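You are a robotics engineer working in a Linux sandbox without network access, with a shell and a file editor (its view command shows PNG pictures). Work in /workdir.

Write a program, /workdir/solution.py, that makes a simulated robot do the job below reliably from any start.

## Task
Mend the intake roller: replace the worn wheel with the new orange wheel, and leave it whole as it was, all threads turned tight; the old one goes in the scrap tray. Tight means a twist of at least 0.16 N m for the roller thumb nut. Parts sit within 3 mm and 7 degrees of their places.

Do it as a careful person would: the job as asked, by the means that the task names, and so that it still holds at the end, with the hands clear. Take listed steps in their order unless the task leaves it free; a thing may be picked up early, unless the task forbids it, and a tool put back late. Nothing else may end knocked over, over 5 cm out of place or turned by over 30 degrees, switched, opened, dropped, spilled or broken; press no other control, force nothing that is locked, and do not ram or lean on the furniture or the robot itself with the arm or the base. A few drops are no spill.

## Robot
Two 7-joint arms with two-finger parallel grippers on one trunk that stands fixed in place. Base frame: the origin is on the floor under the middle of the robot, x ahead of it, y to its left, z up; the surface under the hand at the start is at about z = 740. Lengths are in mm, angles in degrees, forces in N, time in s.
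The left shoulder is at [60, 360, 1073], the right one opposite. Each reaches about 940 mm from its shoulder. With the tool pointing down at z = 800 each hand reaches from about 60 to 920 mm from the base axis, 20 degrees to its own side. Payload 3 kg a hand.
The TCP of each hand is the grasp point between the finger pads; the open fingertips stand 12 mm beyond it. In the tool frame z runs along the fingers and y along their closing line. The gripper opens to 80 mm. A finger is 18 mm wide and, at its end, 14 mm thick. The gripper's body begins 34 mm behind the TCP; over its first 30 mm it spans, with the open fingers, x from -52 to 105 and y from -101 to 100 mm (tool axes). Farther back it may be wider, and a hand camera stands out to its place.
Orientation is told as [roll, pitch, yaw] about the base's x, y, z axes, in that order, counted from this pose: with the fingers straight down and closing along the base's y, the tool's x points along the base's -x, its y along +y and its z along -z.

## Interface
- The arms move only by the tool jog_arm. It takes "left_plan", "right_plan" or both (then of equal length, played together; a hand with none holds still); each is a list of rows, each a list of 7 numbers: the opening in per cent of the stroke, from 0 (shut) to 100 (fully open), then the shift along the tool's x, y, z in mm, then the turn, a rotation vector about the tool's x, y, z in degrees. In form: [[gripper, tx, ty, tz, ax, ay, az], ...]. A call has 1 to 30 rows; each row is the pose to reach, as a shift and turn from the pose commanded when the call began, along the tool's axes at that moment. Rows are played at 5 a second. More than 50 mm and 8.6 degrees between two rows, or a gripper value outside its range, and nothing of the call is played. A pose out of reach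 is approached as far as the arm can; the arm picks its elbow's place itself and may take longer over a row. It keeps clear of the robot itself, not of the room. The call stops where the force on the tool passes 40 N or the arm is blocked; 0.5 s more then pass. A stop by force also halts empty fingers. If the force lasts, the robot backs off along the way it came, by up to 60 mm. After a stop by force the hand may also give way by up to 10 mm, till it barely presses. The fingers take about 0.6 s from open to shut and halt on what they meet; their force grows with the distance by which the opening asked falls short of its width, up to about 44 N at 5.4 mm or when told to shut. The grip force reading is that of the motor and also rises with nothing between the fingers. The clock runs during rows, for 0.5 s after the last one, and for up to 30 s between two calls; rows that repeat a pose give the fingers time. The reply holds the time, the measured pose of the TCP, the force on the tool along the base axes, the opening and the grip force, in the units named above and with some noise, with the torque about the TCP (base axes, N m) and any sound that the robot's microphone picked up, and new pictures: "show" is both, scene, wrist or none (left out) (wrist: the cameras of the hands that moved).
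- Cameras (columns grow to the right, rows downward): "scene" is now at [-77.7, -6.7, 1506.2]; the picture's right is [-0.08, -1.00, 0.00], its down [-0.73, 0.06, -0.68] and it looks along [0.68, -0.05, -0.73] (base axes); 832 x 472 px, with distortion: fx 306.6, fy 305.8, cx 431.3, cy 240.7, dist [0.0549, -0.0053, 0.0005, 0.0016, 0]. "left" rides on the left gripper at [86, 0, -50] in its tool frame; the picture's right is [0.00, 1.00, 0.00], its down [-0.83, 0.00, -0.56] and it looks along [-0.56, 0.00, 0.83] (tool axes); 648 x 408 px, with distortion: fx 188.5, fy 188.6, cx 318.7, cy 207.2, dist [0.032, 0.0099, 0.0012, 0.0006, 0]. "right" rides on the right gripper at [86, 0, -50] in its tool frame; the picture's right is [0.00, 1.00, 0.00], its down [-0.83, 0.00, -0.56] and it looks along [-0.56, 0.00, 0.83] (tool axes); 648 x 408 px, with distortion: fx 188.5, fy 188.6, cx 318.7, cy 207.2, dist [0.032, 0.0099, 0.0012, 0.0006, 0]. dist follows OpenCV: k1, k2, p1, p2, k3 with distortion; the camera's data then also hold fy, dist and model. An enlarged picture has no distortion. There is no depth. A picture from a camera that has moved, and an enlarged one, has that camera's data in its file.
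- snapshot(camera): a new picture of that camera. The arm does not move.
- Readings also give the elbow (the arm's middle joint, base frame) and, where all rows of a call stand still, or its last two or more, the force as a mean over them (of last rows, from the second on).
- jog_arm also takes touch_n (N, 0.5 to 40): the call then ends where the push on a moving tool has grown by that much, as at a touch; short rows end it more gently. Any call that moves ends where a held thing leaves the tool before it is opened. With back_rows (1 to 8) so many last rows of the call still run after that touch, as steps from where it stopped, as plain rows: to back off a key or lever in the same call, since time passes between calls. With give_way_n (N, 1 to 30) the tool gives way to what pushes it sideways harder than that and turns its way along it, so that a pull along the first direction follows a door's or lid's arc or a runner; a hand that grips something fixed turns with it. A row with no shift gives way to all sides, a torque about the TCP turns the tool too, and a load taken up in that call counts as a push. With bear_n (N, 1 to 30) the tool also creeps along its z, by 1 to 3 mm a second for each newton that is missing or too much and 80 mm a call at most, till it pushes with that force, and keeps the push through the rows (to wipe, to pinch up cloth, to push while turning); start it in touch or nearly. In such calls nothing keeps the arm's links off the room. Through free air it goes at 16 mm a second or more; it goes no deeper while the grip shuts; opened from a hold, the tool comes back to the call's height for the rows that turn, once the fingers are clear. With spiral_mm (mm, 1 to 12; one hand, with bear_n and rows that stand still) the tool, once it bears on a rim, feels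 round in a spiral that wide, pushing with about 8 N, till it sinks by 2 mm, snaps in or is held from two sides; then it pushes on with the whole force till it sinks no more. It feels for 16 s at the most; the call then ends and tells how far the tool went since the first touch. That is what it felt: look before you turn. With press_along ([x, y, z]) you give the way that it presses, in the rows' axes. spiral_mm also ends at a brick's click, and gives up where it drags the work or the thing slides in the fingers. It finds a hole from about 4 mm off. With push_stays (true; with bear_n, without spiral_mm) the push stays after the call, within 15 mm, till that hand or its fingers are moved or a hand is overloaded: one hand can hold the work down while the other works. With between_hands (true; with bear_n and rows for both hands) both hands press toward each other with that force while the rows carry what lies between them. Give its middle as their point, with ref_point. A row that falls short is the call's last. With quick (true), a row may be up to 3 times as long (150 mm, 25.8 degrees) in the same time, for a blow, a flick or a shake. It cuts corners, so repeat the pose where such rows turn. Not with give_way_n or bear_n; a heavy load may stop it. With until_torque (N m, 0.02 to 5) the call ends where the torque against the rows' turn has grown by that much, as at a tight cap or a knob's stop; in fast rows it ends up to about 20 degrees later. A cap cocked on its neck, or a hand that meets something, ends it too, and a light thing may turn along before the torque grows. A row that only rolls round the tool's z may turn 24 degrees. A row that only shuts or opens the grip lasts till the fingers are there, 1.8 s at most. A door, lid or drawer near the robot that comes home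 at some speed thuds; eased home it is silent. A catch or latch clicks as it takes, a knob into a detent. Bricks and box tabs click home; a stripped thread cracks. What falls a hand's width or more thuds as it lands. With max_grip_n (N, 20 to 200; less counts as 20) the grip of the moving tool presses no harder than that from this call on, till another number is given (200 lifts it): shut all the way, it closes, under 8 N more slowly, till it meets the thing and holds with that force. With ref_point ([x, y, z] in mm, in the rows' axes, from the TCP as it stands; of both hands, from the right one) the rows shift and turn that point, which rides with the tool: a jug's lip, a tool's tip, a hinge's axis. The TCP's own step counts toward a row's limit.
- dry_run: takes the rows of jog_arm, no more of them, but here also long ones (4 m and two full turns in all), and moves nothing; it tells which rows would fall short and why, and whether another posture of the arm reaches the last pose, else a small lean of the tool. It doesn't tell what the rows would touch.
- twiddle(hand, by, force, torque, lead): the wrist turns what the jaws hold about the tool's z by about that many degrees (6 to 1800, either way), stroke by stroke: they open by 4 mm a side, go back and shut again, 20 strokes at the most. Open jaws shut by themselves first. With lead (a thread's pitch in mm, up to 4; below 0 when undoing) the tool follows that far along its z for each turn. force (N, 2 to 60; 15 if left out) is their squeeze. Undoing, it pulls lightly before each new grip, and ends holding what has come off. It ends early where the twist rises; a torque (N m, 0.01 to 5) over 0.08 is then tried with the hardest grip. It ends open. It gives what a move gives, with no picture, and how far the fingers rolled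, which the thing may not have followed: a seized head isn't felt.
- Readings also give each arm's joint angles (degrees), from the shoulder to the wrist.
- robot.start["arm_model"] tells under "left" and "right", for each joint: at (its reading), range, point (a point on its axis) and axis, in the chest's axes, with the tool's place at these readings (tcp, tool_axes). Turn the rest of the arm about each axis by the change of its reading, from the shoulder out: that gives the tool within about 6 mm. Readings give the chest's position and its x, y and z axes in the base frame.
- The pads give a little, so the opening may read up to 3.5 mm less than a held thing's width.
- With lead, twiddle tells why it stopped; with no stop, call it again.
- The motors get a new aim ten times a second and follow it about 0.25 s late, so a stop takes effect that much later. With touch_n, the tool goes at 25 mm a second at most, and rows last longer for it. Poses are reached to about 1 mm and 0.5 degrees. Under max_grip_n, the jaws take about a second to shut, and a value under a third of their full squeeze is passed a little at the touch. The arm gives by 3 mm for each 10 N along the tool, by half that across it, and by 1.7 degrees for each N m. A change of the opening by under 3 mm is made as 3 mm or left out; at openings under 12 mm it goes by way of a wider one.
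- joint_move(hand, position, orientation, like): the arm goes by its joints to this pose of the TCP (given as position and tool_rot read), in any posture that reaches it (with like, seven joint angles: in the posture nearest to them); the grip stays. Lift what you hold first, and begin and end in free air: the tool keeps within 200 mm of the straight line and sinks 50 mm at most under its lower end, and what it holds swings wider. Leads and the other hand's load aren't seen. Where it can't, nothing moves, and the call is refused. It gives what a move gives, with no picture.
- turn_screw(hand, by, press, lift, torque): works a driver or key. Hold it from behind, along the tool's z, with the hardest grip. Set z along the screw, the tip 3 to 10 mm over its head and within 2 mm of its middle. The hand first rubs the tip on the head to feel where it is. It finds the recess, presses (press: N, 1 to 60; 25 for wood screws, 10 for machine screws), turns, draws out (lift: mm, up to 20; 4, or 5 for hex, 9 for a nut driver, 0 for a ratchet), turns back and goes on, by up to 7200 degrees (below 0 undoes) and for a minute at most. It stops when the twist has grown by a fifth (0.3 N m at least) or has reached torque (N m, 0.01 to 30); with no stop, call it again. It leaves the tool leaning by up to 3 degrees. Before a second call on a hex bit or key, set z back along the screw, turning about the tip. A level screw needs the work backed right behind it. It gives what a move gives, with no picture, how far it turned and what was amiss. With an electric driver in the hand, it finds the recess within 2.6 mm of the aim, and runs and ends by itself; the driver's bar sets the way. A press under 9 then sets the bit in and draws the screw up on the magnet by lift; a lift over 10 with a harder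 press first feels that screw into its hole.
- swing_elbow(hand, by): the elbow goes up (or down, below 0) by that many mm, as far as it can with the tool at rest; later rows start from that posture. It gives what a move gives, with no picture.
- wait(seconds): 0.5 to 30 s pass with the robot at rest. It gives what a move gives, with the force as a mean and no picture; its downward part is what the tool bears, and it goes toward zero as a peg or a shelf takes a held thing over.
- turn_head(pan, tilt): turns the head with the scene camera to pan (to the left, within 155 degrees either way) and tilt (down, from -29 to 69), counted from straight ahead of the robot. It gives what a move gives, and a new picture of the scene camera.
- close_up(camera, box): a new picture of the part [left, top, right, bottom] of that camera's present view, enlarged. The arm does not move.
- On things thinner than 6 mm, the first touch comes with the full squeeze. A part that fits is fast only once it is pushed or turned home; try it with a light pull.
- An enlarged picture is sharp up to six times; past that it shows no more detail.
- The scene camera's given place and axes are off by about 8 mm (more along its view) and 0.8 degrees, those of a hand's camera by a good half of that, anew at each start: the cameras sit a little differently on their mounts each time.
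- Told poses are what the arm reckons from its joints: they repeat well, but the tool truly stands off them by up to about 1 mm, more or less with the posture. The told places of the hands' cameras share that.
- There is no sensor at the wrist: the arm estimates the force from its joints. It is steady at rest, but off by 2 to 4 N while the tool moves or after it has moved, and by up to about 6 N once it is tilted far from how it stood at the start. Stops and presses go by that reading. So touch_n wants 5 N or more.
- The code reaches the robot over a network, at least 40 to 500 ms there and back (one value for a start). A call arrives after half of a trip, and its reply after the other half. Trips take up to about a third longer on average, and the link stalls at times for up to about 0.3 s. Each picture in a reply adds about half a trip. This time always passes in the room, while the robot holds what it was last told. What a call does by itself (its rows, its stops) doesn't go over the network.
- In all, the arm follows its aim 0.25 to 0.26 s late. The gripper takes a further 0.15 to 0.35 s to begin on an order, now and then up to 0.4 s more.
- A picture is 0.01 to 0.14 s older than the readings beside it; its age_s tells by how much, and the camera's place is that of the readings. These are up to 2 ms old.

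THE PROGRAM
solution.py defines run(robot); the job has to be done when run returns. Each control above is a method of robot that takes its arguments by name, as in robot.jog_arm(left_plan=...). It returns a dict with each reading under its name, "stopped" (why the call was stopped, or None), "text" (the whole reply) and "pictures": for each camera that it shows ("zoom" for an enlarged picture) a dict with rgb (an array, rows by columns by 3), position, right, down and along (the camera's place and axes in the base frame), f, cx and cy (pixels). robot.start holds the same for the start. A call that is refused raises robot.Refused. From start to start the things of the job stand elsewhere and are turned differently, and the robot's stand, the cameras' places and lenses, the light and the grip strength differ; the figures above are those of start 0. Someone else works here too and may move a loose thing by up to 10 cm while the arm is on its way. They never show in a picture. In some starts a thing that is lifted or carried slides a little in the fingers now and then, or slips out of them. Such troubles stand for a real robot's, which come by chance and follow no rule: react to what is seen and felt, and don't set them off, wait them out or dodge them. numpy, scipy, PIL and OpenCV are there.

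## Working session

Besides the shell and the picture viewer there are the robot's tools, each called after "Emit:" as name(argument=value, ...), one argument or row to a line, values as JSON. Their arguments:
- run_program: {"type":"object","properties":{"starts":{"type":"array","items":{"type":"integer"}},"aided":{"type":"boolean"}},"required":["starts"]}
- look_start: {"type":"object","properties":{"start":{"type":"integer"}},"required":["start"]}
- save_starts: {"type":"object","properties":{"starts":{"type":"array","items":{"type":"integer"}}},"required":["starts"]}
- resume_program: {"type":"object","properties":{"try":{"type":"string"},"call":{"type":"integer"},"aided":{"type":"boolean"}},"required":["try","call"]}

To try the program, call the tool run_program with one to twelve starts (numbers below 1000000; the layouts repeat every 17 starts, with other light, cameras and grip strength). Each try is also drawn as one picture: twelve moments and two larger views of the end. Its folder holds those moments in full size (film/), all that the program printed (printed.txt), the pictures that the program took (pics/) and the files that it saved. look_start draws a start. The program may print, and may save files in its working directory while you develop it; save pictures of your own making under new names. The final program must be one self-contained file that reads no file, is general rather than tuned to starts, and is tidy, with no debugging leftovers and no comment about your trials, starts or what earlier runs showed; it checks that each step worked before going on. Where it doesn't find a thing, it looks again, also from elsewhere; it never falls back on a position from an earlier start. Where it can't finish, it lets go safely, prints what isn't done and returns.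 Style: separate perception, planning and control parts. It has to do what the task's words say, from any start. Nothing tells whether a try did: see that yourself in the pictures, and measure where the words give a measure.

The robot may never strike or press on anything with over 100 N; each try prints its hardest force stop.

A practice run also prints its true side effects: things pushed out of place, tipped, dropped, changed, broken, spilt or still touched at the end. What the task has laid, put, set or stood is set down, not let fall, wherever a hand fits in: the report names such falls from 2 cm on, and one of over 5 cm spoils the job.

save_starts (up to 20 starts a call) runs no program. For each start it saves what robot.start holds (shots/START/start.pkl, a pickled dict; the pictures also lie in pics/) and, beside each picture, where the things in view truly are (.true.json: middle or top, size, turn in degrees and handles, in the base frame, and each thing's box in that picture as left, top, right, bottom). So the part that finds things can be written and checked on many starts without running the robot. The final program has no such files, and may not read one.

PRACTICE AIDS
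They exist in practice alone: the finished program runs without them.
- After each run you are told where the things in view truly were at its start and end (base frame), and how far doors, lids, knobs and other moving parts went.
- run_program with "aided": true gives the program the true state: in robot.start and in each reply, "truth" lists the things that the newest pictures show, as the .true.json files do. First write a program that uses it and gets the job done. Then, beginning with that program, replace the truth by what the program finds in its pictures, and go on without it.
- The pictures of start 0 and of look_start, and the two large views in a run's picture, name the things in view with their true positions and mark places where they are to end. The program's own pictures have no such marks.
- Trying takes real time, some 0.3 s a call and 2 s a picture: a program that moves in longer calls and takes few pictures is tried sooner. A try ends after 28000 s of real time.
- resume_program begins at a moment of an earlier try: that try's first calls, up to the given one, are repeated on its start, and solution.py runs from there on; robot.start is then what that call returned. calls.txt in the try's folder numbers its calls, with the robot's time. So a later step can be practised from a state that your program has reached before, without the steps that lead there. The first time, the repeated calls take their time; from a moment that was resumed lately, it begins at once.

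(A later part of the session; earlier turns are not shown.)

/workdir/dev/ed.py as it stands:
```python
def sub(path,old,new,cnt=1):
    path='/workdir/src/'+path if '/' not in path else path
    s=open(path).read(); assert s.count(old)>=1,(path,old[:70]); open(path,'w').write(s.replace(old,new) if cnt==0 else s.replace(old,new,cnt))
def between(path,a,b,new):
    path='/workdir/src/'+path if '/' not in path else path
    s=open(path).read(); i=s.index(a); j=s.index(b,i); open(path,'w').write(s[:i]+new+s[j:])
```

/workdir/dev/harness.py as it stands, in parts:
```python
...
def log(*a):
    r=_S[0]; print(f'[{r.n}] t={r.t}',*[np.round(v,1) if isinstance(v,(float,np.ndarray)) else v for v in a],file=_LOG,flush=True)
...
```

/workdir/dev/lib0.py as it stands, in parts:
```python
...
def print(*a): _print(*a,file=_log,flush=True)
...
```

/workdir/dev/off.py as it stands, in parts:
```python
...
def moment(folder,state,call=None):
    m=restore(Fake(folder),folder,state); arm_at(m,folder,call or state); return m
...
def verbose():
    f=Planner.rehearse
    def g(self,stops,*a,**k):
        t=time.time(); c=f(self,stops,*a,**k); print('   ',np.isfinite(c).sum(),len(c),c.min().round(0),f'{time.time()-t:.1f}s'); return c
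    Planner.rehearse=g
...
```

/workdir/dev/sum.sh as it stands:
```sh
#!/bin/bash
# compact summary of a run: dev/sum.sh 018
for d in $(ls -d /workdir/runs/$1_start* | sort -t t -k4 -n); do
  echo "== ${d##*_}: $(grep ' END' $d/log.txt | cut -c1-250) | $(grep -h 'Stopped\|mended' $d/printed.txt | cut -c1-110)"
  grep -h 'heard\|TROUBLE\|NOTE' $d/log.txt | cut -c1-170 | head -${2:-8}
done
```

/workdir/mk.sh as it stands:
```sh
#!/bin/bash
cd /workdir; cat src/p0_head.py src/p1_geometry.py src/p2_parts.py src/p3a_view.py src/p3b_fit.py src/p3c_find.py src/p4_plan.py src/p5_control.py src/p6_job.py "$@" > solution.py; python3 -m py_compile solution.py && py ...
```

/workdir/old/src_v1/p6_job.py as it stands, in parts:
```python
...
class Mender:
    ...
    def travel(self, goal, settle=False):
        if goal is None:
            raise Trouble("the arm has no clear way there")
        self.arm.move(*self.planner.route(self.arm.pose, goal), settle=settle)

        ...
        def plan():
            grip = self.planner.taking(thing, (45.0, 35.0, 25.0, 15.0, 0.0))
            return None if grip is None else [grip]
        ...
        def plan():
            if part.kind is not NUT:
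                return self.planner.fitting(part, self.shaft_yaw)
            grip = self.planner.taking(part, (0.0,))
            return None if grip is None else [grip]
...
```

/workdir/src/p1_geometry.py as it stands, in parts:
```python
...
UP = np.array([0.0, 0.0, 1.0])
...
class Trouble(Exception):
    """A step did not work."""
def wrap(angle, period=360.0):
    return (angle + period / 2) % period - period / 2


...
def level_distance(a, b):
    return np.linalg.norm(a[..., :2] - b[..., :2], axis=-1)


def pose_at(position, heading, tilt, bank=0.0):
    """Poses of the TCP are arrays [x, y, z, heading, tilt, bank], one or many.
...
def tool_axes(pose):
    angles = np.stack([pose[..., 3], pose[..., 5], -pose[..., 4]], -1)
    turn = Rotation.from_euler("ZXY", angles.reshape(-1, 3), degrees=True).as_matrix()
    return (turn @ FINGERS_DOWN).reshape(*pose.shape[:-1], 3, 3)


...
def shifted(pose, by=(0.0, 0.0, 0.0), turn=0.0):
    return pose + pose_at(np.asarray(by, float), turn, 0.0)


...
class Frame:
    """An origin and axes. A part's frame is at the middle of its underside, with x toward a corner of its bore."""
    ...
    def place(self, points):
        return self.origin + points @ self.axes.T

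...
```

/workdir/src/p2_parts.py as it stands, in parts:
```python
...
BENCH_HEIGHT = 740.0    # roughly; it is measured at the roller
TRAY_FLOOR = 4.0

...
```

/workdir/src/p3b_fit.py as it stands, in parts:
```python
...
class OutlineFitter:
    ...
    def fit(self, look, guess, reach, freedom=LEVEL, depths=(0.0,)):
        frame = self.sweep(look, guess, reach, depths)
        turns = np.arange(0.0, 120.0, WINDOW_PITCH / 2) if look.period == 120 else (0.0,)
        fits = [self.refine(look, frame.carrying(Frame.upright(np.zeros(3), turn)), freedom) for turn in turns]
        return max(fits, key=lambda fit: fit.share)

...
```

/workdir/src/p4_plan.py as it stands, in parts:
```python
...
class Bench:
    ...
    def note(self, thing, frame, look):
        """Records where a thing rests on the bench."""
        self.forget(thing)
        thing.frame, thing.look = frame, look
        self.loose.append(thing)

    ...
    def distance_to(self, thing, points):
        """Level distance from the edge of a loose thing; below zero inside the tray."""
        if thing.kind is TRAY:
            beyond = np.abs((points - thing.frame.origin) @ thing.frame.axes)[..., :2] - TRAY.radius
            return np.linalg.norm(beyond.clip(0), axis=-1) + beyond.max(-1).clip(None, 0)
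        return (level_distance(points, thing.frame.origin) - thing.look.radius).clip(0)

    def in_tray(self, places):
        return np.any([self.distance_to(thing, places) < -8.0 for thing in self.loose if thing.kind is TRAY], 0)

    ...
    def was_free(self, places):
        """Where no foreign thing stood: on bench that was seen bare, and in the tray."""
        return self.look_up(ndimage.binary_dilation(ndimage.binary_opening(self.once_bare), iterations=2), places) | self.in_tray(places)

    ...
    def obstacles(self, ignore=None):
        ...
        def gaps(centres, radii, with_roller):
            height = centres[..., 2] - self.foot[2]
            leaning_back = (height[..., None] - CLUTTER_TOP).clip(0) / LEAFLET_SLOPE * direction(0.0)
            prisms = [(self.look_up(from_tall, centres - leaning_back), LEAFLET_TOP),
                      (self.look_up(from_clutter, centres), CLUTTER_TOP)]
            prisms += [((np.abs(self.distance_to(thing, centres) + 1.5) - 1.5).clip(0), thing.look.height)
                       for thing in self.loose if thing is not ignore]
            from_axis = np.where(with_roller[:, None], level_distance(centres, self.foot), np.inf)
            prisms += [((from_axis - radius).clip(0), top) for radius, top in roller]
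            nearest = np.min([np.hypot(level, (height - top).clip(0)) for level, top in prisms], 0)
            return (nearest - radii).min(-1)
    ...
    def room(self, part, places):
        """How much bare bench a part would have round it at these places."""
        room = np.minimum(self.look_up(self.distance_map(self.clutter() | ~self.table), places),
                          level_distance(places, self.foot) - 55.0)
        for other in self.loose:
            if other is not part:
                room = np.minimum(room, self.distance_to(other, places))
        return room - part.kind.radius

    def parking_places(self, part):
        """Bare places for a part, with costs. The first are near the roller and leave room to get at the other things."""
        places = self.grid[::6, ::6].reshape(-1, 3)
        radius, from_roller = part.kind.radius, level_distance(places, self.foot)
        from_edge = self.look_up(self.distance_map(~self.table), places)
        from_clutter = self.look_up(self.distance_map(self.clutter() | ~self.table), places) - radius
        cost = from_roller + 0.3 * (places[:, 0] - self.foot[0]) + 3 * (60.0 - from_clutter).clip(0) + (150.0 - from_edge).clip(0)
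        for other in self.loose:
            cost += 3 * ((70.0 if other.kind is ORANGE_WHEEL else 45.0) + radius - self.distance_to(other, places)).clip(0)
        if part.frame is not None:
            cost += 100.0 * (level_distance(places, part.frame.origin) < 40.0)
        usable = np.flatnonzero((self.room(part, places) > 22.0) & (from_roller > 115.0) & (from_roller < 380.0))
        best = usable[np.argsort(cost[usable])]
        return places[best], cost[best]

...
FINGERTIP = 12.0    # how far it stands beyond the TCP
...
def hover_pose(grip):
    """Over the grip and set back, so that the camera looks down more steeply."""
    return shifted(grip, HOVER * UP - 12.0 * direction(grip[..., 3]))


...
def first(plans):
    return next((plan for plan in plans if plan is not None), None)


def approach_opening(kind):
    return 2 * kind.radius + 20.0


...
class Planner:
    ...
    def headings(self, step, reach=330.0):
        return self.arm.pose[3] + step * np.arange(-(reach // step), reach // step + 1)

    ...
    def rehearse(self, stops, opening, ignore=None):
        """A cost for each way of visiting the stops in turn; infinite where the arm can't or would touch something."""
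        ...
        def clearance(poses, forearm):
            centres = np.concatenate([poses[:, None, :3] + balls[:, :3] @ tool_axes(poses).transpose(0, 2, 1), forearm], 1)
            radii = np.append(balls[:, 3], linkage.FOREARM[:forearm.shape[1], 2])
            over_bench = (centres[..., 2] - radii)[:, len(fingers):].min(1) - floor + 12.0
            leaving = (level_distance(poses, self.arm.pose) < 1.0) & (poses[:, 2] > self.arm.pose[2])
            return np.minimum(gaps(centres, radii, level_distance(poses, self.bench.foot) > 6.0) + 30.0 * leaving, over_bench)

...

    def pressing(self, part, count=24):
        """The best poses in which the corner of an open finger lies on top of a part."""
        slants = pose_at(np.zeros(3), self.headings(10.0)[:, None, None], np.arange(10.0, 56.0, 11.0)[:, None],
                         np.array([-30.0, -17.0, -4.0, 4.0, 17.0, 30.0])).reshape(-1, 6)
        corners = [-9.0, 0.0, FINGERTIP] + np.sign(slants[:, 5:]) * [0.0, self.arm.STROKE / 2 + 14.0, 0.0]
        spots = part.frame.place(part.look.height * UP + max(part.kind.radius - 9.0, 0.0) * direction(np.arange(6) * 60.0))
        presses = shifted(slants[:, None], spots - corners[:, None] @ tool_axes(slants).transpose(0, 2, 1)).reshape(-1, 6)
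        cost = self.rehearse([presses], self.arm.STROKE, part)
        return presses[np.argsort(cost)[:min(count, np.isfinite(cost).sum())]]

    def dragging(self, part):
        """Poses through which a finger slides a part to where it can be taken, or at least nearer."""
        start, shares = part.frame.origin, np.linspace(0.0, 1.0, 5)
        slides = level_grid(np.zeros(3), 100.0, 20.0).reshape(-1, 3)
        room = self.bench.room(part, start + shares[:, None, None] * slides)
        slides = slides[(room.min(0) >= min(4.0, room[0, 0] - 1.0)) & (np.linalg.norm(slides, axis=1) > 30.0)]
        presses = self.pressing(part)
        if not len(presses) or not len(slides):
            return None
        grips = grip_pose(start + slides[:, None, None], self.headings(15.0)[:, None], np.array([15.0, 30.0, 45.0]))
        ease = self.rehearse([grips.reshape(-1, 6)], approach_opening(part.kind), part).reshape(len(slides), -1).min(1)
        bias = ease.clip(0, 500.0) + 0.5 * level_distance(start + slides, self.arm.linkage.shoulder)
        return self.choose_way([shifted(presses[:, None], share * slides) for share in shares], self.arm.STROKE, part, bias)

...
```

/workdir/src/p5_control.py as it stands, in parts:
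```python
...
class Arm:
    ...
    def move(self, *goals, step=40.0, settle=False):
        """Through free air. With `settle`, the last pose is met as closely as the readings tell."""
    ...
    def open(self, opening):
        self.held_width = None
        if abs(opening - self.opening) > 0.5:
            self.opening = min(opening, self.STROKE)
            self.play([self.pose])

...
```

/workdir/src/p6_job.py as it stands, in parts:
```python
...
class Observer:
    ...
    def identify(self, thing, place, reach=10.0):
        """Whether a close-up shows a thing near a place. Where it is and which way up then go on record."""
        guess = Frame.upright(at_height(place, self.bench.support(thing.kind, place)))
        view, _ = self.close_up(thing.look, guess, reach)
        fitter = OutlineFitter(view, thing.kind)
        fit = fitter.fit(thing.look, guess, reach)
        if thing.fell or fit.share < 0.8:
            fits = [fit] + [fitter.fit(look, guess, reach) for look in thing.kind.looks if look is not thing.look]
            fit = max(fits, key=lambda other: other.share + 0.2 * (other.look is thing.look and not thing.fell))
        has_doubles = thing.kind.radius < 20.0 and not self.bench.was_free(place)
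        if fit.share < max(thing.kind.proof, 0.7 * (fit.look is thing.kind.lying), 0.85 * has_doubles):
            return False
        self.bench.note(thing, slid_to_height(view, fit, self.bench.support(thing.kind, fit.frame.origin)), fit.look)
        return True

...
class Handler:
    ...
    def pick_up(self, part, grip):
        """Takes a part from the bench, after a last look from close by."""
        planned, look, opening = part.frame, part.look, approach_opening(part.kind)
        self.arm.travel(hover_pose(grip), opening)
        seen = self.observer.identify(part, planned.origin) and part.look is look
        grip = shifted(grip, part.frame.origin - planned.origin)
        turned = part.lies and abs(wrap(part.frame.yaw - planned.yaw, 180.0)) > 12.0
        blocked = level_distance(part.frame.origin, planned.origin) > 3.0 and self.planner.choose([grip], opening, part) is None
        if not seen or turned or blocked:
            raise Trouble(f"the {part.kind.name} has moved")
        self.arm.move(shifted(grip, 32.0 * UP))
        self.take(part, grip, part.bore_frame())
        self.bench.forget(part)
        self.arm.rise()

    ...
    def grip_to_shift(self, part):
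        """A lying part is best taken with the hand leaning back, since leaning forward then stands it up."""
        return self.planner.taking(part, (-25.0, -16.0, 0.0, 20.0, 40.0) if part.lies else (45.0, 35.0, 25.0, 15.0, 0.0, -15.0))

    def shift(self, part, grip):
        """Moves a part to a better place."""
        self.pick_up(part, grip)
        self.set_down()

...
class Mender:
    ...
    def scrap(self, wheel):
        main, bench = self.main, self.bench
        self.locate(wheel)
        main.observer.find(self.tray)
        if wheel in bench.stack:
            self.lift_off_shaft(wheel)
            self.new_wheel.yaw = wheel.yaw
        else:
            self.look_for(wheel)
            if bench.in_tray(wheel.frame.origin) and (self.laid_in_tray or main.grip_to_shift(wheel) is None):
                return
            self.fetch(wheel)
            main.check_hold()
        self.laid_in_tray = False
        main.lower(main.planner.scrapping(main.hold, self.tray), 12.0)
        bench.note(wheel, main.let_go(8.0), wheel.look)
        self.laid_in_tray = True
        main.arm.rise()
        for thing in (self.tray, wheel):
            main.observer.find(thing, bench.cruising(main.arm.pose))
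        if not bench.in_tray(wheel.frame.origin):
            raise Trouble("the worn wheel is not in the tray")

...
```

```bash
cd /workdir && cat > /tmp/a.py <<'E'
exec(open('/workdir/dev/off.py').read())
def hooks(P,part,opening,tilts,banks):
    slants = pose_at(np.zeros(3), P.headings(10.0)[:, None, None], np.array(tilts,float)[:, None], np.array(banks,float)).reshape(-1, 6)
    corners = np.sign(slants[:, [4,5,5]]) * [-9.0, opening / 2 + 14.0, 0.0] + [0,0,FINGERTIP]
    pr = shifted(slants, part.frame.place(part.look.height*UP) - (tool_axes(slants) @ corners[...,None])[...,0])
    c=P.rehearse([pr],opening,part); i=np.argsort(c)[:min(3,np.isfinite(c).sum())]
    return np.isfinite(c).sum(),[(pr[k][3:].round(0).tolist(),round(c[k])) for k in i]
for f,st,call in (('029_start26',203,207),('029_start25',222,225)):
    m=moment('runs/'+f,st,call); w=m.new_wheel; o=w.frame.origin.copy()
    for d in ((0,0),(0,-30),(-15,-20),(40,0),(60,-30)):
        w.frame=Frame(o+[*d,0],w.frame.axes)
        for H in (m.main,m.helper):
            for op in (0.,80.):
                r=hooks(H.planner,w,op,(-30,-18,18,31,44,57),(-45,-31,-17,17,31,45))
                if r[0]: print(f,d,H.arm.name,op,*r)
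E
time python3 /tmp/a.py
```

```text
029_start26 (0, 0) left 0.0 5 [([517.0, -30.0, 31.0], 194), ([337.0, 31.0, -31.0], 230), ([357.0, 18.0, -31.0], 257)]
029_start26 (0, 0) left 80.0 14 [([367.0, 18.0, -45.0], 152), ([427.0, -18.0, -45.0], 155), ([417.0, -18.0, -45.0], 160)]
029_start26 (0, -30) right 0.0 1 [([340.0, 18.0, 31.0], 307)]
029_start26 (0, -30) right 80.0 1 [([340.0, 18.0, 45.0], 327)]
029_start26 (-15, -20) left 80.0 2 [([407.0, -18.0, -45.0], 206), ([417.0, -30.0, -45.0], 315)]
029_start25 (0, 0) right 0.0 15 [([368.0, 31.0, 31.0], 98), ([358.0, 31.0, 31.0], 138), ([398.0, 31.0, 31.0], 146)]
029_start25 (0, 0) right 80.0 22 [([118.0, 31.0, -45.0], 66), ([388.0, 31.0, 45.0], 91), ([308.0, -30.0, 45.0], 98)]
029_start25 (0, -30) right 0.0 46 [([338.0, 18.0, 31.0], 26), ([218.0, -30.0, -31.0], 64), ([378.0, 18.0, 31.0], 67)]
029_start25 (0, -30) right 80.0 64 [([228.0, -30.0, -31.0], 39), ([318.0, -18.0, 45.0], 42), ([218.0, -30.0, -45.0], 45)]
029_start25 (-15, -20) right 0.0 35 [([348.0, 18.0, 31.0], 20), ([218.0, -30.0, -31.0], 59), ([298.0, -30.0, 31.0], 66)]
029_start25 (-15, -20) right 80.0 53 [([338.0, 18.0, 45.0], 29), ([298.0, -30.0, 45.0], 46), ([308.0, -30.0, 45.0], 46)]
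029_start25 (40, 0) right 0.0 1 [([208.0, -30.0, -31.0], 324)]
029_start25 (40, 0) right 80.0 1 [([198.0, -30.0, -45.0], 189)]
029_start25 (60, -30) right 0.0 2 [([198.0, -30.0, -31.0], 269), ([278.0, -30.0, 31.0], 298)]
029_start25 (60, -30) right 80.0 3 [([188.0, -30.0, -45.0], 170), ([198.0, -30.0, -45.0], 231), ([388.0, 31.0, 31.0], 294)]
real	0m28.037s
user	0m26.969s
sys	0m0.875s
```

```bash
cd /workdir && python3 - <<'E'
exec(open('dev/ed.py').read())
p='p4_plan.py'
between(p,'    def pressing(','    def dragging(','''    def hooking(self, part, count=24):
        """The best poses in which the corner of an open finger dips into a part's bore."""
        slants = pose_at(np.zeros(3), self.headings(10.0)[:, None, None], np.array([-32.0, -20.0, 20.0, 32.0, 44.0])[:, None],
                         np.array([-44.0, -32.0, -20.0, 20.0, 32.0, 44.0])).reshape(-1, 6)
        corners = np.sign(slants[:, [4, 5, 5]]) * [-9.0, self.arm.STROKE / 2 + 14.0, 0.0] + FINGERTIP * UP
        hooks = shifted(slants, part.frame.place(part.look.height * UP) - (tool_axes(slants) @ corners[..., None])[..., 0])
        cost = self.rehearse([hooks], self.arm.STROKE, part) - 3.0 * np.abs(slants[:, 4:]).min(1)
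        return hooks[np.argsort(cost)[:min(count, np.isfinite(cost).sum())]]

''')
sub(p,'''        presses = self.pressing(part)
        if not len(presses) or''','''        hooks = self.hooking(part)
        if not len(hooks) or''')
sub(p,'shifted(presses[:, None], share * slides)','shifted(hooks[:, None], share * slides)')
sub(p,'over_bench = (centres[..., 2] - radii)[:, len(fingers):].min(1) - floor + 12.0','over_bench = 2.0 * ((centres[..., 2] - radii)[:, len(fingers):].min(1) - floor)')
E
awk -F'[][]' '$2>=478 && $2<=520' runs/029_start25/log.txt | grep -v 'share 0\.[0-4]\| plan '| cut -c1-140; echo; awk -F'[][]' '$2>=298 && $2<=318' runs/029_start28/log.txt | grep -v 'share 0\.[0-4]\| plan '| cut -c1-140;  awk '$1>=303 && $1<=310' runs/029_start28/moves.txt | cut -c1-150
```

```text
[478] t=1151.6    TEXT the right tool went since the first touch: [2.4, -0.2, -44.6] | stopped in row 3 (right hand): it sank and bears agai
[479] t=1152.7    felt True [0.1 0.  4.4]
[482] t=1155.4    level_on_shaft green wheel 0 [ 704.6 -130.   893.7] yaw 28.7 lean 0.0 share 0.88 err [-0.4 -0.  -0.9] tilt 0
[482] t=1155.4    level green wheel 154.9
[482] t=1155.4 STEP put_on spacer
[485] t=1158.2    identify spacer 1 [ 686.2 -286.8  740.3] yaw 64.1 lean 0.0 share 0.99 err [ 0.2  0.2 -0.4] tilt 90
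[485] t=1158.2 NOTE shift right spacer
[485] t=1158.2    pick right spacer [ 686.9 -285.4  757.6  244.1  -25.     0. ]
[487] t=1163.7    identify spacer 1 [ 685.4 -287.1  741.1] yaw 64.0 lean 0.0 share 0.66 err [-0.6 -0.1  0.4] tilt 90
[487] t=1163.7 TROUBLE the spacer has moved pick_up <- shift <- improve <- fetch <- bring_to_stud <- put_on
[492] t=1171.0    identify spacer 1 [ 686.1 -286.6  740. ] yaw 64.1 lean 0.0 share 0.99 err [ 0.1  0.4 -0.7] tilt 90
[492] t=1171.0 NOTE shift right spacer
[492] t=1171.0    pick right spacer [ 686.9 -285.2  757.6  244.1  -25.     0. ]
[494] t=1176.1    identify spacer 1 [ 685.7 -287.   741. ] yaw 64.0 lean 0.0 share 0.66 err [-0.3 -0.   0.3] tilt 90
[494] t=1176.1 TROUBLE the spacer has moved pick_up <- shift <- improve <- fetch <- bring_to_stud <- put_on
[499] t=1184.1    identify spacer 1 [ 686.1 -286.9  739.6] yaw 64.0 lean 0.0 share 0.97 err [ 0.1  0.1 -1.1] tilt 90
[499] t=1184.1 NOTE shift right spacer
[499] t=1184.1    pick right spacer [ 686.8 -285.6  757.6  244.   -25.     0. ]
[501] t=1189.0    identify spacer 1 [ 685.4 -287.   740.9] yaw 64.0 lean 0.0 share 0.62 err [-0.6 -0.   0.2] tilt 90
[501] t=1189.0 TROUBLE the spacer has moved pick_up <- shift <- improve <- fetch <- bring_to_stud <- put_on
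[504] t=1197.5 NOTE unwind  ()
[508] t=1204.4    identify spacer 1 [ 686.  -288.2  740.9] yaw 64.1 lean 0.0 share 0.97 err [-0.  -1.2  0.2] tilt 90
[508] t=1204.4 NOTE shift right spacer
[508] t=1204.4    pick right spacer [ 686.7 -286.7  757.6  244.1  -25.     0. ]
[510] t=1211.0    identify spacer 1 [ 685.9 -286.9  741.2] yaw 64.1 lean 0.0 share 0.69 err [-0.1  0.1  0.5] tilt 90
[510] t=1211.0 TROUBLE the spacer has moved pick_up <- shift <- improve <- fetch <- bring_to_stud <- put_on
[515] t=1217.8    identify spacer 1 [ 685.9 -286.9  739.7] yaw 64.2 lean 0.0 share 0.99 err [-0.1  0.1 -1. ] tilt 90
[515] t=1217.8 NOTE shift right spacer
[515] t=1217.8    pick right spacer [ 686.6 -285.5  757.6  244.2  -25.     0. ]
[517] t=1222.6    identify spacer 1 [ 685.4 -287.2  740.7] yaw 64.1 lean 0.0 share 0.72 err [-0.6 -0.2  0. ] tilt 90
[519] t=1226.3    felt False [0.7 0.4 0.1]

[299] t=439.7    level_on_shaft spacer 0 [606.4 -30.5 873. ] yaw -30.0 lean 0.0 share 0.64 err [ 1.4 -0.5  3.5] tilt 0
[299] t=439.7    level spacer 129.9
[299] t=439.7 STEP put_on green wheel
[303] t=448.4    identify green wheel 0 [696.9 119.  738.5] yaw 30.3 lean 0.0 share 1.00 err [ 0.9 -1.  -1.1] tilt 0
[303] t=448.4    pick right green wheel [696.  119.3 757.3 337.6  45.    0. ]
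[305] t=451.7    identify green wheel 0 [684.2 109.9 738.7] yaw 110.9 lean 0.0 share 0.71 err [ 8.2  3.9 -2. ] tilt 0
[307] t=455.9    felt False [0.2 0.3 0.1]
[308] t=458.7 NOTE grip missed 0.0 50.8
[308] t=458.7 TROUBLE the fingers missed the green wheel grip <- take <- pick_up <- fetch <- bring_to_stud <- put_on
[314] t=464.3    identify green wheel 0 [633.8  73.6 738.8] yaw 30.2 lean 0.0 share 1.00 err [ 0.8 -0.4 -0.8] tilt 0
[314] t=464.3 NOTE shift right green wheel
[314] t=464.3    pick right green wheel [635.4  72.6 757.2 317.5  25.    0. ]
[316] t=469.1    identify green wheel 0 [633.3  74.  738.9] yaw 30.3 lean 0.0 share 0.99 err [ 0.3 -0.  -0.7] tilt 0
[318] t=472.3    felt False [-0.1  0.4 -0.2]
304 451.7 right 7 {} [685.5, 123.8, 802.5] [-0.3, 45.1, 157.2] F [2.1, -0.6, -0.1] M [-0.21, 0.11, 0.0] o 70.6 0.1 [22, 66, 35, 69, -92, 64, -66] Fals
306 453.9 right 1 {} [683.9, 109.3, 788.6] [-0.1, 45.0, 157.4] F [2.0, 0.1, -1.4] M [-0.29, -0.06, 0.08] o 70.6 0.1 [20, 66, 34, 72, -93, 62, -64] Fal
307 455.9 right 7 {'touch_n': 8.0} [683.8, 110.5, 757.4] [0.0, 45.0, 157.4] F [1.4, 0.4, -0.1] M [-0.23, 0.08, 0.03] o 70.6 0.0 [21, 70, 34, 69, -95, 
308 458.7 right 1 {'max_grip_n': 35.0} [684.3, 109.7, 757.1] [0.0, 45.0, 157.5] F [1.2, 1.0, -0.5] M [-0.27, 0.06, -0.05] o 0.0 0.0 [21, 70, 34, 69, -
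309 460.1 left 3 {} [329.4, 479.9, 1200.9] [-0.4, 0.2, 30.0] F [-0.7, 1.0, -1.1] M [-0.17, -0.13, 0.21] o 79.9 0.1 [-10, -48, -9, 140, -6, 87, 13] Fal
310 462.7 right 10 {} [683.8, 109.1, 995.7] [0.0, 44.9, 157.5] F [1.8, 0.6, -1.5] M [-0.32, 0.03, 0.02] o 0.0 0.1 [14, 48, 44, 78, -82, 71, -77] False
```

```bash
cd /workdir && python3 - <<'E'
exec(open('dev/ed.py').read())
p='p4_plan.py'
sub(p,'''    def in_tray(self, places):''','''    def gap_to(self, thing, points):
        """The same, but to the tray's wall from either side."""
        return (np.abs(self.distance_to(thing, points) + TRAY_WALL / 2) - TRAY_WALL / 2).clip(0)

    def in_tray(self, places):''')
sub(p,'''            prisms += [((np.abs(self.distance_to(thing, centres) + 1.5) - 1.5).clip(0), thing.look.height)
                       for thing in self.loose if thing is not ignore]
''','''            prisms += [(self.gap_to(thing, centres), thing.look.height) for thing in self.loose if thing is not ignore]
''')
sub(p,'room = np.minimum(room, self.distance_to(other, places))','room = np.minimum(room, self.gap_to(other, places))')
sub(p,'''        usable = np.flatnonzero((self.room(part, places) > 22.0) & (from_roller > 115.0) & (from_roller < 380.0))''','''        usable = np.flatnonzero((self.room(part, places) > 22.0) & ~self.in_tray(places) & (from_roller > 115.0) & (from_roller < 380.0))''')
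sub(p,'(np.linalg.norm(slides, axis=1) > 30.0)]','slides.any(1)]')
sub('p2_parts.py','TRAY_FLOOR = 4.0','TRAY_FLOOR, TRAY_WALL = 4.0, 3.0')
p='p6_job.py'
between(p,"        has_doubles =","        self.bench.note(thing, slid","""        least = max(thing.kind.proof, 0.7 * (fit.look is thing.kind.lying))
        if thing in self.bench.loose and fit.look is thing.look and level_distance(fit.frame.origin, thing.frame.origin) < 6.0:
            least = 0.52
        elif thing.kind.radius < 20.0 and not self.bench.was_free(place):
            least = 0.85    # the small parts have near doubles among the other things
        if fit.share < least:
            return False
""")
between(p,"        planned, look, opening = part.frame","        self.arm.move(shifted(grip, 32.0 * UP))","""        planned, look = part.frame, part.look
        self.arm.travel(hover_pose(grip), approach_opening(part.kind))
        seen = self.observer.identify(part, planned.origin) and part.look is look
        turned = part.lies and abs(wrap(part.frame.yaw - planned.yaw, 180.0)) > 12.0
        if not seen or turned or level_distance(part.frame.origin, planned.origin) > 4.0:
            raise Trouble(f"the {part.kind.name} has moved")
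        grip = shifted(grip, part.frame.origin - planned.origin)
""")
sub(p,'''            if bench.in_tray(wheel.frame.origin) and (self.laid_in_tray or main.grip_to_shift(wheel) is None):
                return
''','''            if bench.in_tray(wheel.frame.origin) and (self.laid_in_tray or not main.can_move(wheel)):
                return
''')
sub(p,'''    def shift(self, part, grip):''','''    def can_move(self, part):
        return first(plan(part) for plan in (self.grip_to_shift, self.planner.dragging)) is not None

    def shift(self, part, grip):''')
E
cat > /tmp/a.py <<'E'
import re,glob,numpy as np
D=[]
for f in glob.glob('/workdir/runs/02[6-9]*/log.txt'):
    prev=None;pick=False
    for l in open(f):
        m=re.search(r'identify (.*?) (\d) \[(.*?)\].*share (\S+) err \[(.*?)\]',l)
        if m and float(m[4])>0.6:
            e=np.array(m[5].split(),float)
            if pick and prev is not None: D.append((np.linalg.norm((e-prev)[:2]),m[1],f[14:28],l[:6]))
            prev=e;pick=False
        if ' pick ' in l: pick=True
D.sort(); print(len(D),[round(D[int(q*len(D))][0],1) for q in (.5,.9,.95)],D[-8:])
E
python3 /tmp/a.py; cat > /tmp/a.py <<'E'
exec(open('/workdir/dev/off.py').read()); verbose()
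for f,st,call in (('029_start26',203,207),('029_start25',222,225)):
    m=moment('runs/'+f,st,call); w=m.new_wheel; way=m.main.planner.dragging(w); print(way[0].round(),way[-1]-way[0])
f='runs/029_start28'; sts=sorted(int(p.split('state')[1][:-4]) for p in glob.glob(f+'/state*.pkl'))
m=moment(f,sts[-1]); w=m.parts[0]; print(w.frame.origin,m.tray.frame.origin,m.main.grip_to_shift(w)); way=m.main.planner.dragging(w); print(way[0].round(),way[-1]-way[0])
E
python3 /tmp/a.py
```

```text
170 [np.float64(0.6), np.float64(1.3), np.float64(1.9)] [(np.float64(1.9235384061671343), 'orange wheel', '027_start16/lo', '[207] '), (np.float64(2.6019223662515376), 'spacer', '027_start15/lo', '[300] '), (np.float64(3.1400636936215154), 'thumb nut', '028_start6/log', '[521] '), (np.float64(4.55411901469428), 'spacer', '028_start11/lo', '[894] '), (np.float64(4.801041553663121), 'orange wheel', '028_start6/log', '[213] '), (np.float64(5.0), 'thumb nut', '028_start6/log', '[524] '), (np.float64(8.792041856133306), 'green wheel', '029_start28/lo', '[305] '), (np.float64(504.66341258308), 'spacer', '028_start0/log', '[421] ')]
    16 2010 156.0 0.6s
    28 6885 154.0 1.3s
    41 816 185.0 2.8s
[861.   3. 793. 367.  20. -32.] [20. 60.  0.  0.  0.  0.]
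    18 2010 91.0 1.6s
    271 11475 10.0 6.1s
    431 1530 90.0 6.0s
[ 865. -105.  802.  118.   32.  -44.] [ -40. -100.    0.    0.    0.    0.]
    0 330 inf 0.0s
[555.  123.9 744.8] [533.2 108.7 740.8] None
    355 2010 26.0 1.5s
    9 675 129.0 0.1s
    115 120 31.0 0.3s
[518. 151. 789. 419.  20.  20.] [-20. -20.   0.   0.   0.   0.]
```

```bash
cd /workdir && echo 'dict(drops=3,p=0.09,seed=3)' > dev/cfg.txt && ./mk.sh dev/harness.py
```

```text
(no output)
```

Emit:
run_program(
  starts=[42,43,37,41,21,18],
  aided=true,
)

```text
start 42: the program ran to its end; ended at 903 s after 475 calls; force stops 0; side effects: rol worn was dropped, not set down; picture: runs/030_start42/film.png
truly, at the start (base frame, mm): roller pulley middle [705.0, -130.0, 787.0], turned -90.0 degrees; green wheel middle [705.0, -130.0, 826.0], turned -90.0 degrees; orange wheel middle [841.0, -120.0, 746.0], turned 159.0 degrees; green wheel middle [705.0, -130.0, 901.0], turned -90.0 degrees; roller spacer middle [705.0, -130.0, 920.0], turned -90.0 degrees; roller bearing middle [705.0, -130.0, 937.0], turned -90.0 degrees; roller thumb nut middle [705.0, -130.0, 950.0], turned -90.0 degrees; worn wheel middle [705.0, -130.0, 864.0], turned -90.0 degrees; rol scrap top [645.0, 5.0, 744.0], turned -78.0 degrees
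truly, at the end (base frame, mm): roller pulley middle [705.0, -130.0, 787.0], turned -90.0 degrees; green wheel middle [705.0, -130.0, 826.0], turned -90.0 degrees; orange wheel middle [705.0, -130.0, 863.0], turned 150.0 degrees; green wheel middle [705.0, -130.0, 901.0], turned -89.0 degrees; roller spacer middle [705.0, -130.0, 920.0], turned -29.0 degrees; roller bearing middle [705.0, -130.0, 937.0], turned -89.0 degrees; roller thumb nut middle [705.0, -130.0, 950.0], turned 111.0 degrees; worn wheel middle [646.0, 5.0, 750.0], turned -148.0 degrees; rol scrap top [643.0, 5.0, 744.0], turned -78.0 degrees; scrap tray middle [643.0, 5.0, 754.0], turned -78.0 degrees; shim tin middle [595.0, 175.0, 749.0], turned -102.0 degrees; fuse pack middle [705.0, 175.0, 749.0], turned -4.0 degrees; green spares carton right side middle [650.0, 257.0, 741.0], turned to 0.0 degrees (shut 90.0, open 0.0); green spares carton right front ear middle [565.0, 257.0, 741.0], turned to -0.0 degrees (shut 90.0, open 0.0); green spares carton right back ear middle [733.0, 257.0, 741.0], turned to 0.0 degrees (shut 90.0, open 0.0); green spares carton right lid wing middle [814.0, 267.0, 741.0], turned to 0.0 degrees (shut 90.0, open 0.0)
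truly, parts that move: green spares carton right front ear turns from 90 (shut) to 0 (open) degrees: -0 at the start, -0 to -0 on the way, -0 at the end; green spares carton right side turns from 90 (shut) to 0 (open) degrees: 0 at the start, 0 to 0 on the way, 0 at the end; green spares carton right back ear turns from 90 (shut) to 0 (open) degrees: 0 at the start, 0 to 0 on the way, 0 at the end; green spares carton right lid wing turns from 90 (shut) to 0 (open) degrees: 0 at the start, 0 to 0 on the way, 0 at the end
The roller is mended and the worn wheel is in the scrap tray.

start 43: the program ran to its end; ended at 770 s after 456 calls; force stops 0; side effects: none; picture: runs/030_start43/film.png
truly, at the start (base frame, mm): roller pulley middle [755.0, 20.0, 787.0], turned -90.0 degrees; green wheel middle [755.0, 20.0, 826.0], turned -90.0 degrees; orange wheel middle [852.0, 40.0, 746.0], turned -89.0 degrees; green wheel middle [755.0, 20.0, 901.0], turned -90.0 degrees; roller spacer middle [755.0, 20.0, 920.0], turned -90.0 degrees; roller bearing middle [755.0, 20.0, 937.0], turned -90.0 degrees; roller thumb nut middle [755.0, 20.0, 950.0], turned -90.0 degrees; worn wheel middle [755.0, 20.0, 864.0], turned -90.0 degrees; rol scrap top [775.0, 189.0, 744.0], turned -54.0 degrees
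truly, at the end (base frame, mm): roller bearing middle [755.0, 20.0, 774.0], turned -90.0 degrees; roller pulley middle [755.0, 20.0, 787.0], turned -90.0 degrees; roller spacer middle [755.0, 20.0, 807.0], turned -90.0 degrees; green wheel middle [755.0, 20.0, 826.0], turned -90.0 degrees; orange wheel middle [755.0, 20.0, 863.0], turned -90.0 degrees; green wheel middle [755.0, 20.0, 901.0], turned -90.0 degrees; roller spacer middle [755.0, 20.0, 920.0], turned -90.0 degrees; roller bearing middle [755.0, 20.0, 937.0], turned -90.0 degrees; roller thumb nut middle [755.0, 20.0, 950.0], turned -1.0 degrees; worn wheel middle [774.0, 191.0, 750.0], turned -122.0 degrees; rol scrap top [774.0, 187.0, 744.0], turned -54.0 degrees; scrap tray middle [774.0, 187.0, 754.0], turned -54.0 degrees; fuse pack middle [755.0, 325.0, 749.0], turned -4.0 degrees; shim tin middle [645.0, 325.0, 749.0], turned -102.0 degrees; green spares carton right back ear middle [783.0, 407.0, 741.0], turned to 0.0 degrees (shut 90.0, open 0.0); green spares carton right side middle [700.0, 407.0, 741.0], turned to 0.0 degrees (shut 90.0, open 0.0)
truly, parts that move: green spares carton right front ear turns from 90 (shut) to 0 (open) degrees: -0 at the start, -0 to -0 on the way, -0 at the end; green spares carton right side turns from 90 (shut) to 0 (open) degrees: 0 at the start, 0 to 0 on the way, 0 at the end; green spares carton right back ear turns from 90 (shut) to 0 (open) degrees: 0 at the start, 0 to 0 on the way, 0 at the end; green spares carton right lid wing turns from 90 (shut) to 0 (open) degrees: 0 at the start, 0 to 0 on the way, 0 at the end
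The roller is mended and the worn wheel is in the scrap tray.

start 37: the program ran to its end; ended at 786 s after 474 calls; force stops 0; side effects: none; picture: runs/030_start37/film.png
truly, at the start (base frame, mm): roller pulley middle [655.0, -130.0, 787.0], turned -90.0 degrees; roller spacer middle [655.0, -130.0, 807.0], turned -90.0 degrees; green wheel middle [655.0, -130.0, 826.0], turned -90.0 degrees; roller spacer middle [655.0, -130.0, 845.0], turned -90.0 degrees; orange wheel middle [679.0, -308.0, 746.0], turned -87.0 degrees; roller spacer middle [655.0, -130.0, 882.0], turned -90.0 degrees; green wheel middle [655.0, -130.0, 901.0], turned -90.0 degrees; roller spacer middle [655.0, -130.0, 920.0], turned -90.0 degrees; roller bearing middle [655.0, -130.0, 937.0], turned -90.0 degrees; roller thumb nut middle [655.0, -130.0, 950.0], turned -90.0 degrees; worn wheel middle [655.0, -130.0, 864.0], turned -90.0 degrees; rol scrap top [626.0, 61.0, 744.0], turned -97.0 degrees; yellow breaker middle [533.0, -460.0, 764.0], turned 0.0 degrees; orange breaker middle [493.0, -460.0, 764.0], turned 0.0 degrees; green breaker middle [573.0, -460.0, 764.0], turned 0.0 degrees; orange breaker middle [613.0, -460.0, 764.0], turned 0.0 degrees
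truly, at the end (base frame, mm): roller pulley middle [655.0, -130.0, 787.0], turned -90.0 degrees; roller spacer middle [655.0, -130.0, 807.0], turned -90.0 degrees; green wheel middle [655.0, -130.0, 826.0], turned -90.0 degrees; roller spacer middle [655.0, -130.0, 845.0], turned -90.0 degrees; orange wheel middle [655.0, -130.0, 863.0], turned -90.0 degrees; roller spacer middle [655.0, -130.0, 882.0], turned 150.0 degrees; green wheel middle [655.0, -130.0, 901.0], turned -90.0 degrees; roller spacer middle [655.0, -130.0, 920.0], turned -90.0 degrees; roller bearing middle [655.0, -130.0, 937.0], turned -90.0 degrees; roller thumb nut middle [655.0, -130.0, 950.0], turned 60.0 degrees; worn wheel middle [624.0, 61.0, 750.0], turned -69.0 degrees; rol scrap top [627.0, 61.0, 744.0], turned -96.0 degrees; scrap tray middle [627.0, 61.0, 754.0], turned -96.0 degrees; fuse pack middle [655.0, 175.0, 749.0], turned -4.0 degrees; shim tin middle [545.0, 175.0, 749.0], turned -102.0 degrees; green spares carton right side middle [600.0, 257.0, 741.0], turned to 0.0 degrees (shut 90.0, open 0.0)
truly, parts that move: green spares carton right front ear turns from 90 (shut) to 0 (open) degrees: -0 at the start, -0 to -0 on the way, -0 at the end; green spares carton right lid wing turns from 90 (shut) to 0 (open) degrees: 0 at the start, 0 to 0 on the way, 0 at the end; green spares carton right side turns from 90 (shut) to 0 (open) degrees: 0 at the start, 0 to 0 on the way, 0 at the end
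The roller is mended and the worn wheel is in the scrap tray.

start 41: the program ran to its end; ended at 699 s after 465 calls; force stops 0; side effects: none; picture: runs/030_start41/film.png
truly, at the start (base frame, mm): roller pulley middle [655.0, -80.0, 787.0], turned -90.0 degrees; green wheel middle [655.0, -80.0, 826.0], turned -90.0 degrees; roller spacer middle [655.0, -80.0, 845.0], turned -90.0 degrees; orange wheel middle [651.0, -338.0, 746.0], turned 96.0 degrees; roller spacer middle [655.0, -80.0, 882.0], turned -90.0 degrees; green wheel middle [655.0, -80.0, 901.0], turned -90.0 degrees; roller spacer middle [655.0, -80.0, 920.0], turned -90.0 degrees; roller bearing middle [655.0, -80.0, 937.0], turned -90.0 degrees; roller thumb nut middle [655.0, -80.0, 950.0], turned -90.0 degrees; worn wheel middle [655.0, -80.0, 864.0], turned -90.0 degrees; rol scrap top [773.0, -157.0, 744.0], turned 174.0 degrees; shim tin middle [545.0, 225.0, 749.0], turned -102.0 degrees; orange breaker middle [493.0, -410.0, 764.0], turned 0.0 degrees; fuse pack middle [655.0, 225.0, 749.0], turned -4.0 degrees; yellow breaker middle [533.0, -410.0, 764.0], turned 0.0 degrees; green spares carton right front ear middle [515.0, 307.0, 741.0], turned to -0.0 degrees (shut 90.0, open 0.0)
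truly, at the end (base frame, mm): roller pulley middle [655.0, -80.0, 787.0], turned -90.0 degrees; green wheel middle [655.0, -80.0, 826.0], turned -90.0 degrees; roller spacer middle [655.0, -80.0, 845.0], turned -90.0 degrees; orange wheel middle [655.0, -80.0, 863.0], turned 150.0 degrees; roller spacer middle [655.0, -80.0, 882.0], turned -90.0 degrees; green wheel middle [655.0, -80.0, 901.0], turned -90.0 degrees; roller spacer middle [655.0, -80.0, 920.0], turned -92.0 degrees; roller bearing middle [655.0, -80.0, 937.0], turned -91.0 degrees; roller thumb nut middle [655.0, -80.0, 950.0], turned 70.0 degrees; worn wheel middle [771.0, -158.0, 750.0], turned 9.0 degrees; rol scrap top [775.0, -155.0, 744.0], turned 173.0 degrees; scrap tray middle [775.0, -155.0, 754.0], turned 173.0 degrees; roller leaflet middle [972.0, -35.0, 873.0], turned -83.0 degrees; relay middle [709.0, -410.0, 765.0], turned 0.0 degrees; orange breaker middle [653.0, -410.0, 764.0], turned 0.0 degrees; orange breaker middle [613.0, -410.0, 764.0], turned 0.0 degrees
truly, parts that move: green spares carton right front ear turns from 90 (shut) to 0 (open) degrees: -0 at the start, -0 to -0 on the way, -0 at the end; green spares carton right side turns from 90 (shut) to 0 (open) degrees: 0 at the start, 0 to 0 on the way, 0 at the end; green spares carton right back ear turns from 90 (shut) to 0 (open) degrees: 0 at the start, 0 to 0 on the way, 0 at the end
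The roller is mended and the worn wheel is in the scrap tray.

start 21: the program ran to its end; ended at 859 s after 569 calls; force stops 0; side effects: none; picture: runs/030_start21/film.png
truly, at the start (base frame, mm): roller pulley middle [655.0, -80.0, 787.0], turned -90.0 degrees; green wheel middle [655.0, -80.0, 826.0], turned -90.0 degrees; orange wheel middle [768.0, -131.0, 746.0], turned 113.0 degrees; roller spacer middle [655.0, -80.0, 882.0], turned -90.0 degrees; green wheel middle [655.0, -80.0, 901.0], turned -90.0 degrees; roller spacer middle [655.0, -80.0, 920.0], turned -90.0 degrees; roller bearing middle [655.0, -80.0, 937.0], turned -90.0 degrees; roller thumb nut middle [655.0, -80.0, 950.0], turned -90.0 degrees; worn wheel middle [655.0, -80.0, 864.0], turned -90.0 degrees; rol scrap top [715.0, 55.0, 744.0], turned -85.0 degrees; shim tin middle [545.0, 225.0, 749.0], turned -102.0 degrees; fuse pack middle [655.0, 225.0, 749.0], turned -4.0 degrees; green spares carton right side middle [600.0, 307.0, 741.0], turned to 0.0 degrees (shut 90.0, open 0.0)
truly, at the end (base frame, mm): roller pulley middle [655.0, -80.0, 787.0], turned -90.0 degrees; green wheel middle [655.0, -80.0, 826.0], turned -90.0 degrees; orange wheel middle [655.0, -80.0, 863.0], turned 150.0 degrees; roller spacer middle [655.0, -80.0, 882.0], turned 150.0 degrees; green wheel middle [655.0, -80.0, 901.0], turned -90.0 degrees; roller spacer middle [655.0, -80.0, 920.0], turned -149.0 degrees; roller bearing middle [655.0, -80.0, 937.0], turned -91.0 degrees; roller thumb nut middle [655.0, -80.0, 950.0], turned -178.0 degrees; worn wheel middle [715.0, 56.0, 750.0], turned -48.0 degrees; rol scrap top [718.0, 55.0, 744.0], turned -84.0 degrees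; scrap tray middle [718.0, 55.0, 754.0], turned -84.0 degrees; fuse pack middle [655.0, 225.0, 749.0], turned -4.0 degrees; shim tin middle [545.0, 225.0, 749.0], turned -102.0 degrees; roller leaflet middle [966.0, -127.0, 873.0], turned -78.0 degrees; green spares carton right back ear middle [683.0, 307.0, 741.0], turned to 0.0 degrees (shut 90.0, open 0.0); green spares carton right lid wing middle [764.0, 317.0, 741.0], turned to 0.0 degrees (shut 90.0, open 0.0)
truly, parts that move: green spares carton right side turns from 90 (shut) to 0 (open) degrees: 0 at the start, 0 to 0 on the way, 0 at the end; green spares carton right front ear turns from 90 (shut) to 0 (open) degrees: -0 at the start, -0 to -0 on the way, -0 at the end; green spares carton right back ear turns from 90 (shut) to 0 (open) degrees: 0 at the start, 0 to 0 on the way, 0 at the end; green spares carton right lid wing turns from 90 (shut) to 0 (open) degrees: 0 at the start, 0 to 0 on the way, 0 at the end
The roller is mended and the worn wheel is in the scrap tray.

start 18: the program ran to its end; ended at 1288 s after 907 calls; force stops 0; side effects: rol worn was dropped, not set down; picture: runs/030_start18/film.png
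truly, at the start (base frame, mm): roller pulley middle [505.0, 70.0, 787.0], turned -90.0 degrees; green wheel middle [505.0, 70.0, 826.0], turned -90.0 degrees; orange wheel middle [582.0, -66.0, 746.0], turned -29.0 degrees; green wheel middle [505.0, 70.0, 901.0], turned -90.0 degrees; roller spacer middle [505.0, 70.0, 920.0], turned -90.0 degrees; roller bearing middle [505.0, 70.0, 937.0], turned -90.0 degrees; roller thumb nut middle [505.0, 70.0, 950.0], turned -90.0 degrees; worn wheel middle [505.0, 70.0, 864.0], turned -90.0 degrees; rol scrap top [486.0, 199.0, 744.0], turned -65.0 degrees; relay middle [559.0, -260.0, 765.0], turned 0.0 degrees; orange breaker middle [503.0, -260.0, 764.0], turned 0.0 degrees; orange breaker middle [463.0, -260.0, 764.0], turned 0.0 degrees; fuse pack middle [505.0, 375.0, 749.0], turned -4.0 degrees
truly, at the end (base frame, mm): roller bearing middle [505.0, 70.0, 775.0], turned -90.0 degrees; roller pulley middle [505.0, 70.0, 787.0], turned -90.0 degrees; roller spacer middle [505.0, 70.0, 807.0], turned -90.0 degrees; green wheel middle [505.0, 70.0, 826.0], turned -90.0 degrees; roller spacer middle [505.0, 70.0, 845.0], turned -90.0 degrees; orange wheel middle [582.0, -66.0, 746.0], turned -29.0 degrees; roller spacer middle [356.0, 9.0, 752.0], turned 170.0 degrees; green wheel middle [415.0, -111.0, 746.0], turned -70.0 degrees; roller spacer middle [386.0, 68.0, 752.0], turned -170.0 degrees; roller bearing middle [477.0, -51.0, 745.0], turned -169.0 degrees; roller thumb nut middle [415.0, -21.0, 747.0], turned 7.0 degrees; worn wheel middle [671.0, 176.0, 765.0], turned 177.0 degrees; rol scrap top [486.0, 198.0, 744.0], turned -65.0 degrees; scrap tray middle [486.0, 198.0, 754.0], turned -65.0 degrees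; roller leaflet middle [780.0, 31.0, 873.0], turned -98.0 degrees; fuse pack middle [505.0, 375.0, 749.0], turned -4.0 degrees
truly, parts that move: green spares carton right side turns from 90 (shut) to 0 (open) degrees: 0 at the start, 0 to 0 on the way, 0 at the end; green spares carton right back ear turns from 90 (shut) to 0 (open) degrees: 0 at the start, 0 to 0 on the way, 0 at the end; green spares carton right lid wing turns from 90 (shut) to 0 (open) degrees: 0 at the start, 0 to 0 on the way, 0 at the end; green spares carton right front ear turns from 90 (shut) to 0 (open) degrees: -0 at the start, -0 to -0 on the way, -0 at the end; green spares carton front wall turns from 90 (shut) to 0 (open) degrees: -0 at the start, -0 to -0 on the way, -0 at the end; green spares carton wall top turns from 90 (shut) to 0 (open) degrees: -0 at the start, -0 to -0 on the way, -0 at the end; green spares carton back wall turns from 90 (shut) to 0 (open) degrees: -0 at the start, -0 to -0 on the way, -0 at the end; green spares carton lid turns from 90 (shut) to 0 (open) degrees: -0 at the start, -0 to -0 on the way, -0 at the end
Stopped: the fingers missed the worn wheel. Not done: put the worn wheel in the scrap tray; put on the orange wheel; put on the spacer; put on the green wheel; put on the spacer; put on the bearing; screw the thumb nut on tight; see that the worn wheel is still in the tray.
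```

```bash
cd /workdir && dev/sum.sh 030 14 | sed 's/ <- .*//'
```

```text
== start18: [907] t=1287.4 END | Stopped: the fingers missed the worn wheel. Not done: put the worn wheel in the scrap tray; put on the orange 
[186] t=295.6 NOTE DROP worn wheel [-16.6  99.2 255.1]
[186] t=295.6 TROUBLE the part slipped out of the hand play
[258] t=381.2 NOTE drag left worn wheel
[352] t=517.2 TROUBLE the worn wheel was not found find
[452] t=649.2 TROUBLE the worn wheel was not found find
[452] t=649.2 NOTE feel_for  worn wheel
[460] t=665.7 NOTE grip missed 13.6 50.8
[460] t=665.7 TROUBLE the fingers missed the worn wheel grip
[464] t=674.0 NOTE unwind  ()
[564] t=803.7 TROUBLE the worn wheel was not found find
[564] t=803.7 NOTE feel_for  worn wheel
[572] t=821.1 NOTE grip missed 14.5 50.8
[572] t=821.1 TROUBLE the fingers missed the worn wheel grip
[676] t=953.0 TROUBLE the worn wheel was not found find
== start21: [569] t=858.3 END | The roller is mended and the worn wheel is in the scrap tray.
[175] t=245.3 NOTE DROP spacer [-62.5 179.4  49.6]
[175] t=245.3 TROUBLE the part slipped out of the hand play
[228] t=328.5 NOTE DROP orange wheel [113.3 -52.1 136.3]
[228] t=328.5 TROUBLE the part slipped out of the hand play
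[310] t=451.3 TROUBLE the spacer has moved pick_up
[364] t=539.1 NOTE DROP spacer [-60.9  -0.  255.5]
[364] t=539.1 TROUBLE the part slipped out of the hand play
[425] t=607.5 NOTE drag right spacer
[435] t=641.5 NOTE shift right spacer
== start37: [474] t=784.9 END | The roller is mended and the worn wheel is in the scrap tray.
[145] t=225.9 NOTE DROP spacer [-121.7   89.   220.7]
[145] t=225.9 TROUBLE the part slipped out of the hand play
[251] t=409.4 NOTE DROP spacer [  0.1   1.2 255.2]
[251] t=409.4 TROUBLE the part slipped out of the hand play
[370] t=608.3 TROUBLE the thumb nut has moved pick_up
== start41: [465] t=698.8 END | The roller is mended and the worn wheel is in the scrap tray.
[150] t=216.4 NOTE DROP green wheel [ 29.4 120.  221. ]
[150] t=216.4 TROUBLE the part slipped out of the hand play
[242] t=364.4 NOTE DROP spacer [-48.5 120.2 254.6]
[242] t=364.4 TROUBLE the part slipped out of the hand play
[295] t=450.3 NOTE DROP green wheel [ 28.9 120.  207.2]
[295] t=450.3 TROUBLE the part slipped out of the hand play
== start42: [475] t=900.9 END | The roller is mended and the worn wheel is in the scrap tray.
[148] t=261.8 NOTE DROP spacer [ -31.6 -179.4  117.3]
[148] t=261.8 TROUBLE the part slipped out of the hand play
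[212] t=387.7 NOTE DROP worn wheel [-59.1 134.1 138.9]
[212] t=387.7 TROUBLE the part slipped out of the hand play
[239] t=436.6 NOTE shift right worn wheel
[348] t=659.2 TROUBLE the spacer has moved pick_up
== start43: [456] t=769.1 END | The roller is mended and the worn wheel is in the scrap tray.
[205] t=308.6 NOTE drag left orange wheel
[213] t=336.5 NOTE drag left orange wheel
[220] t=358.1 NOTE shift left orange wheel
[269] t=450.6 NOTE slid 2.9 0.9
[360] t=608.9 NOTE DROP thumb nut [  1.1  -0.5 254.2]
[360] t=608.9 TROUBLE the part slipped out of the hand play
```

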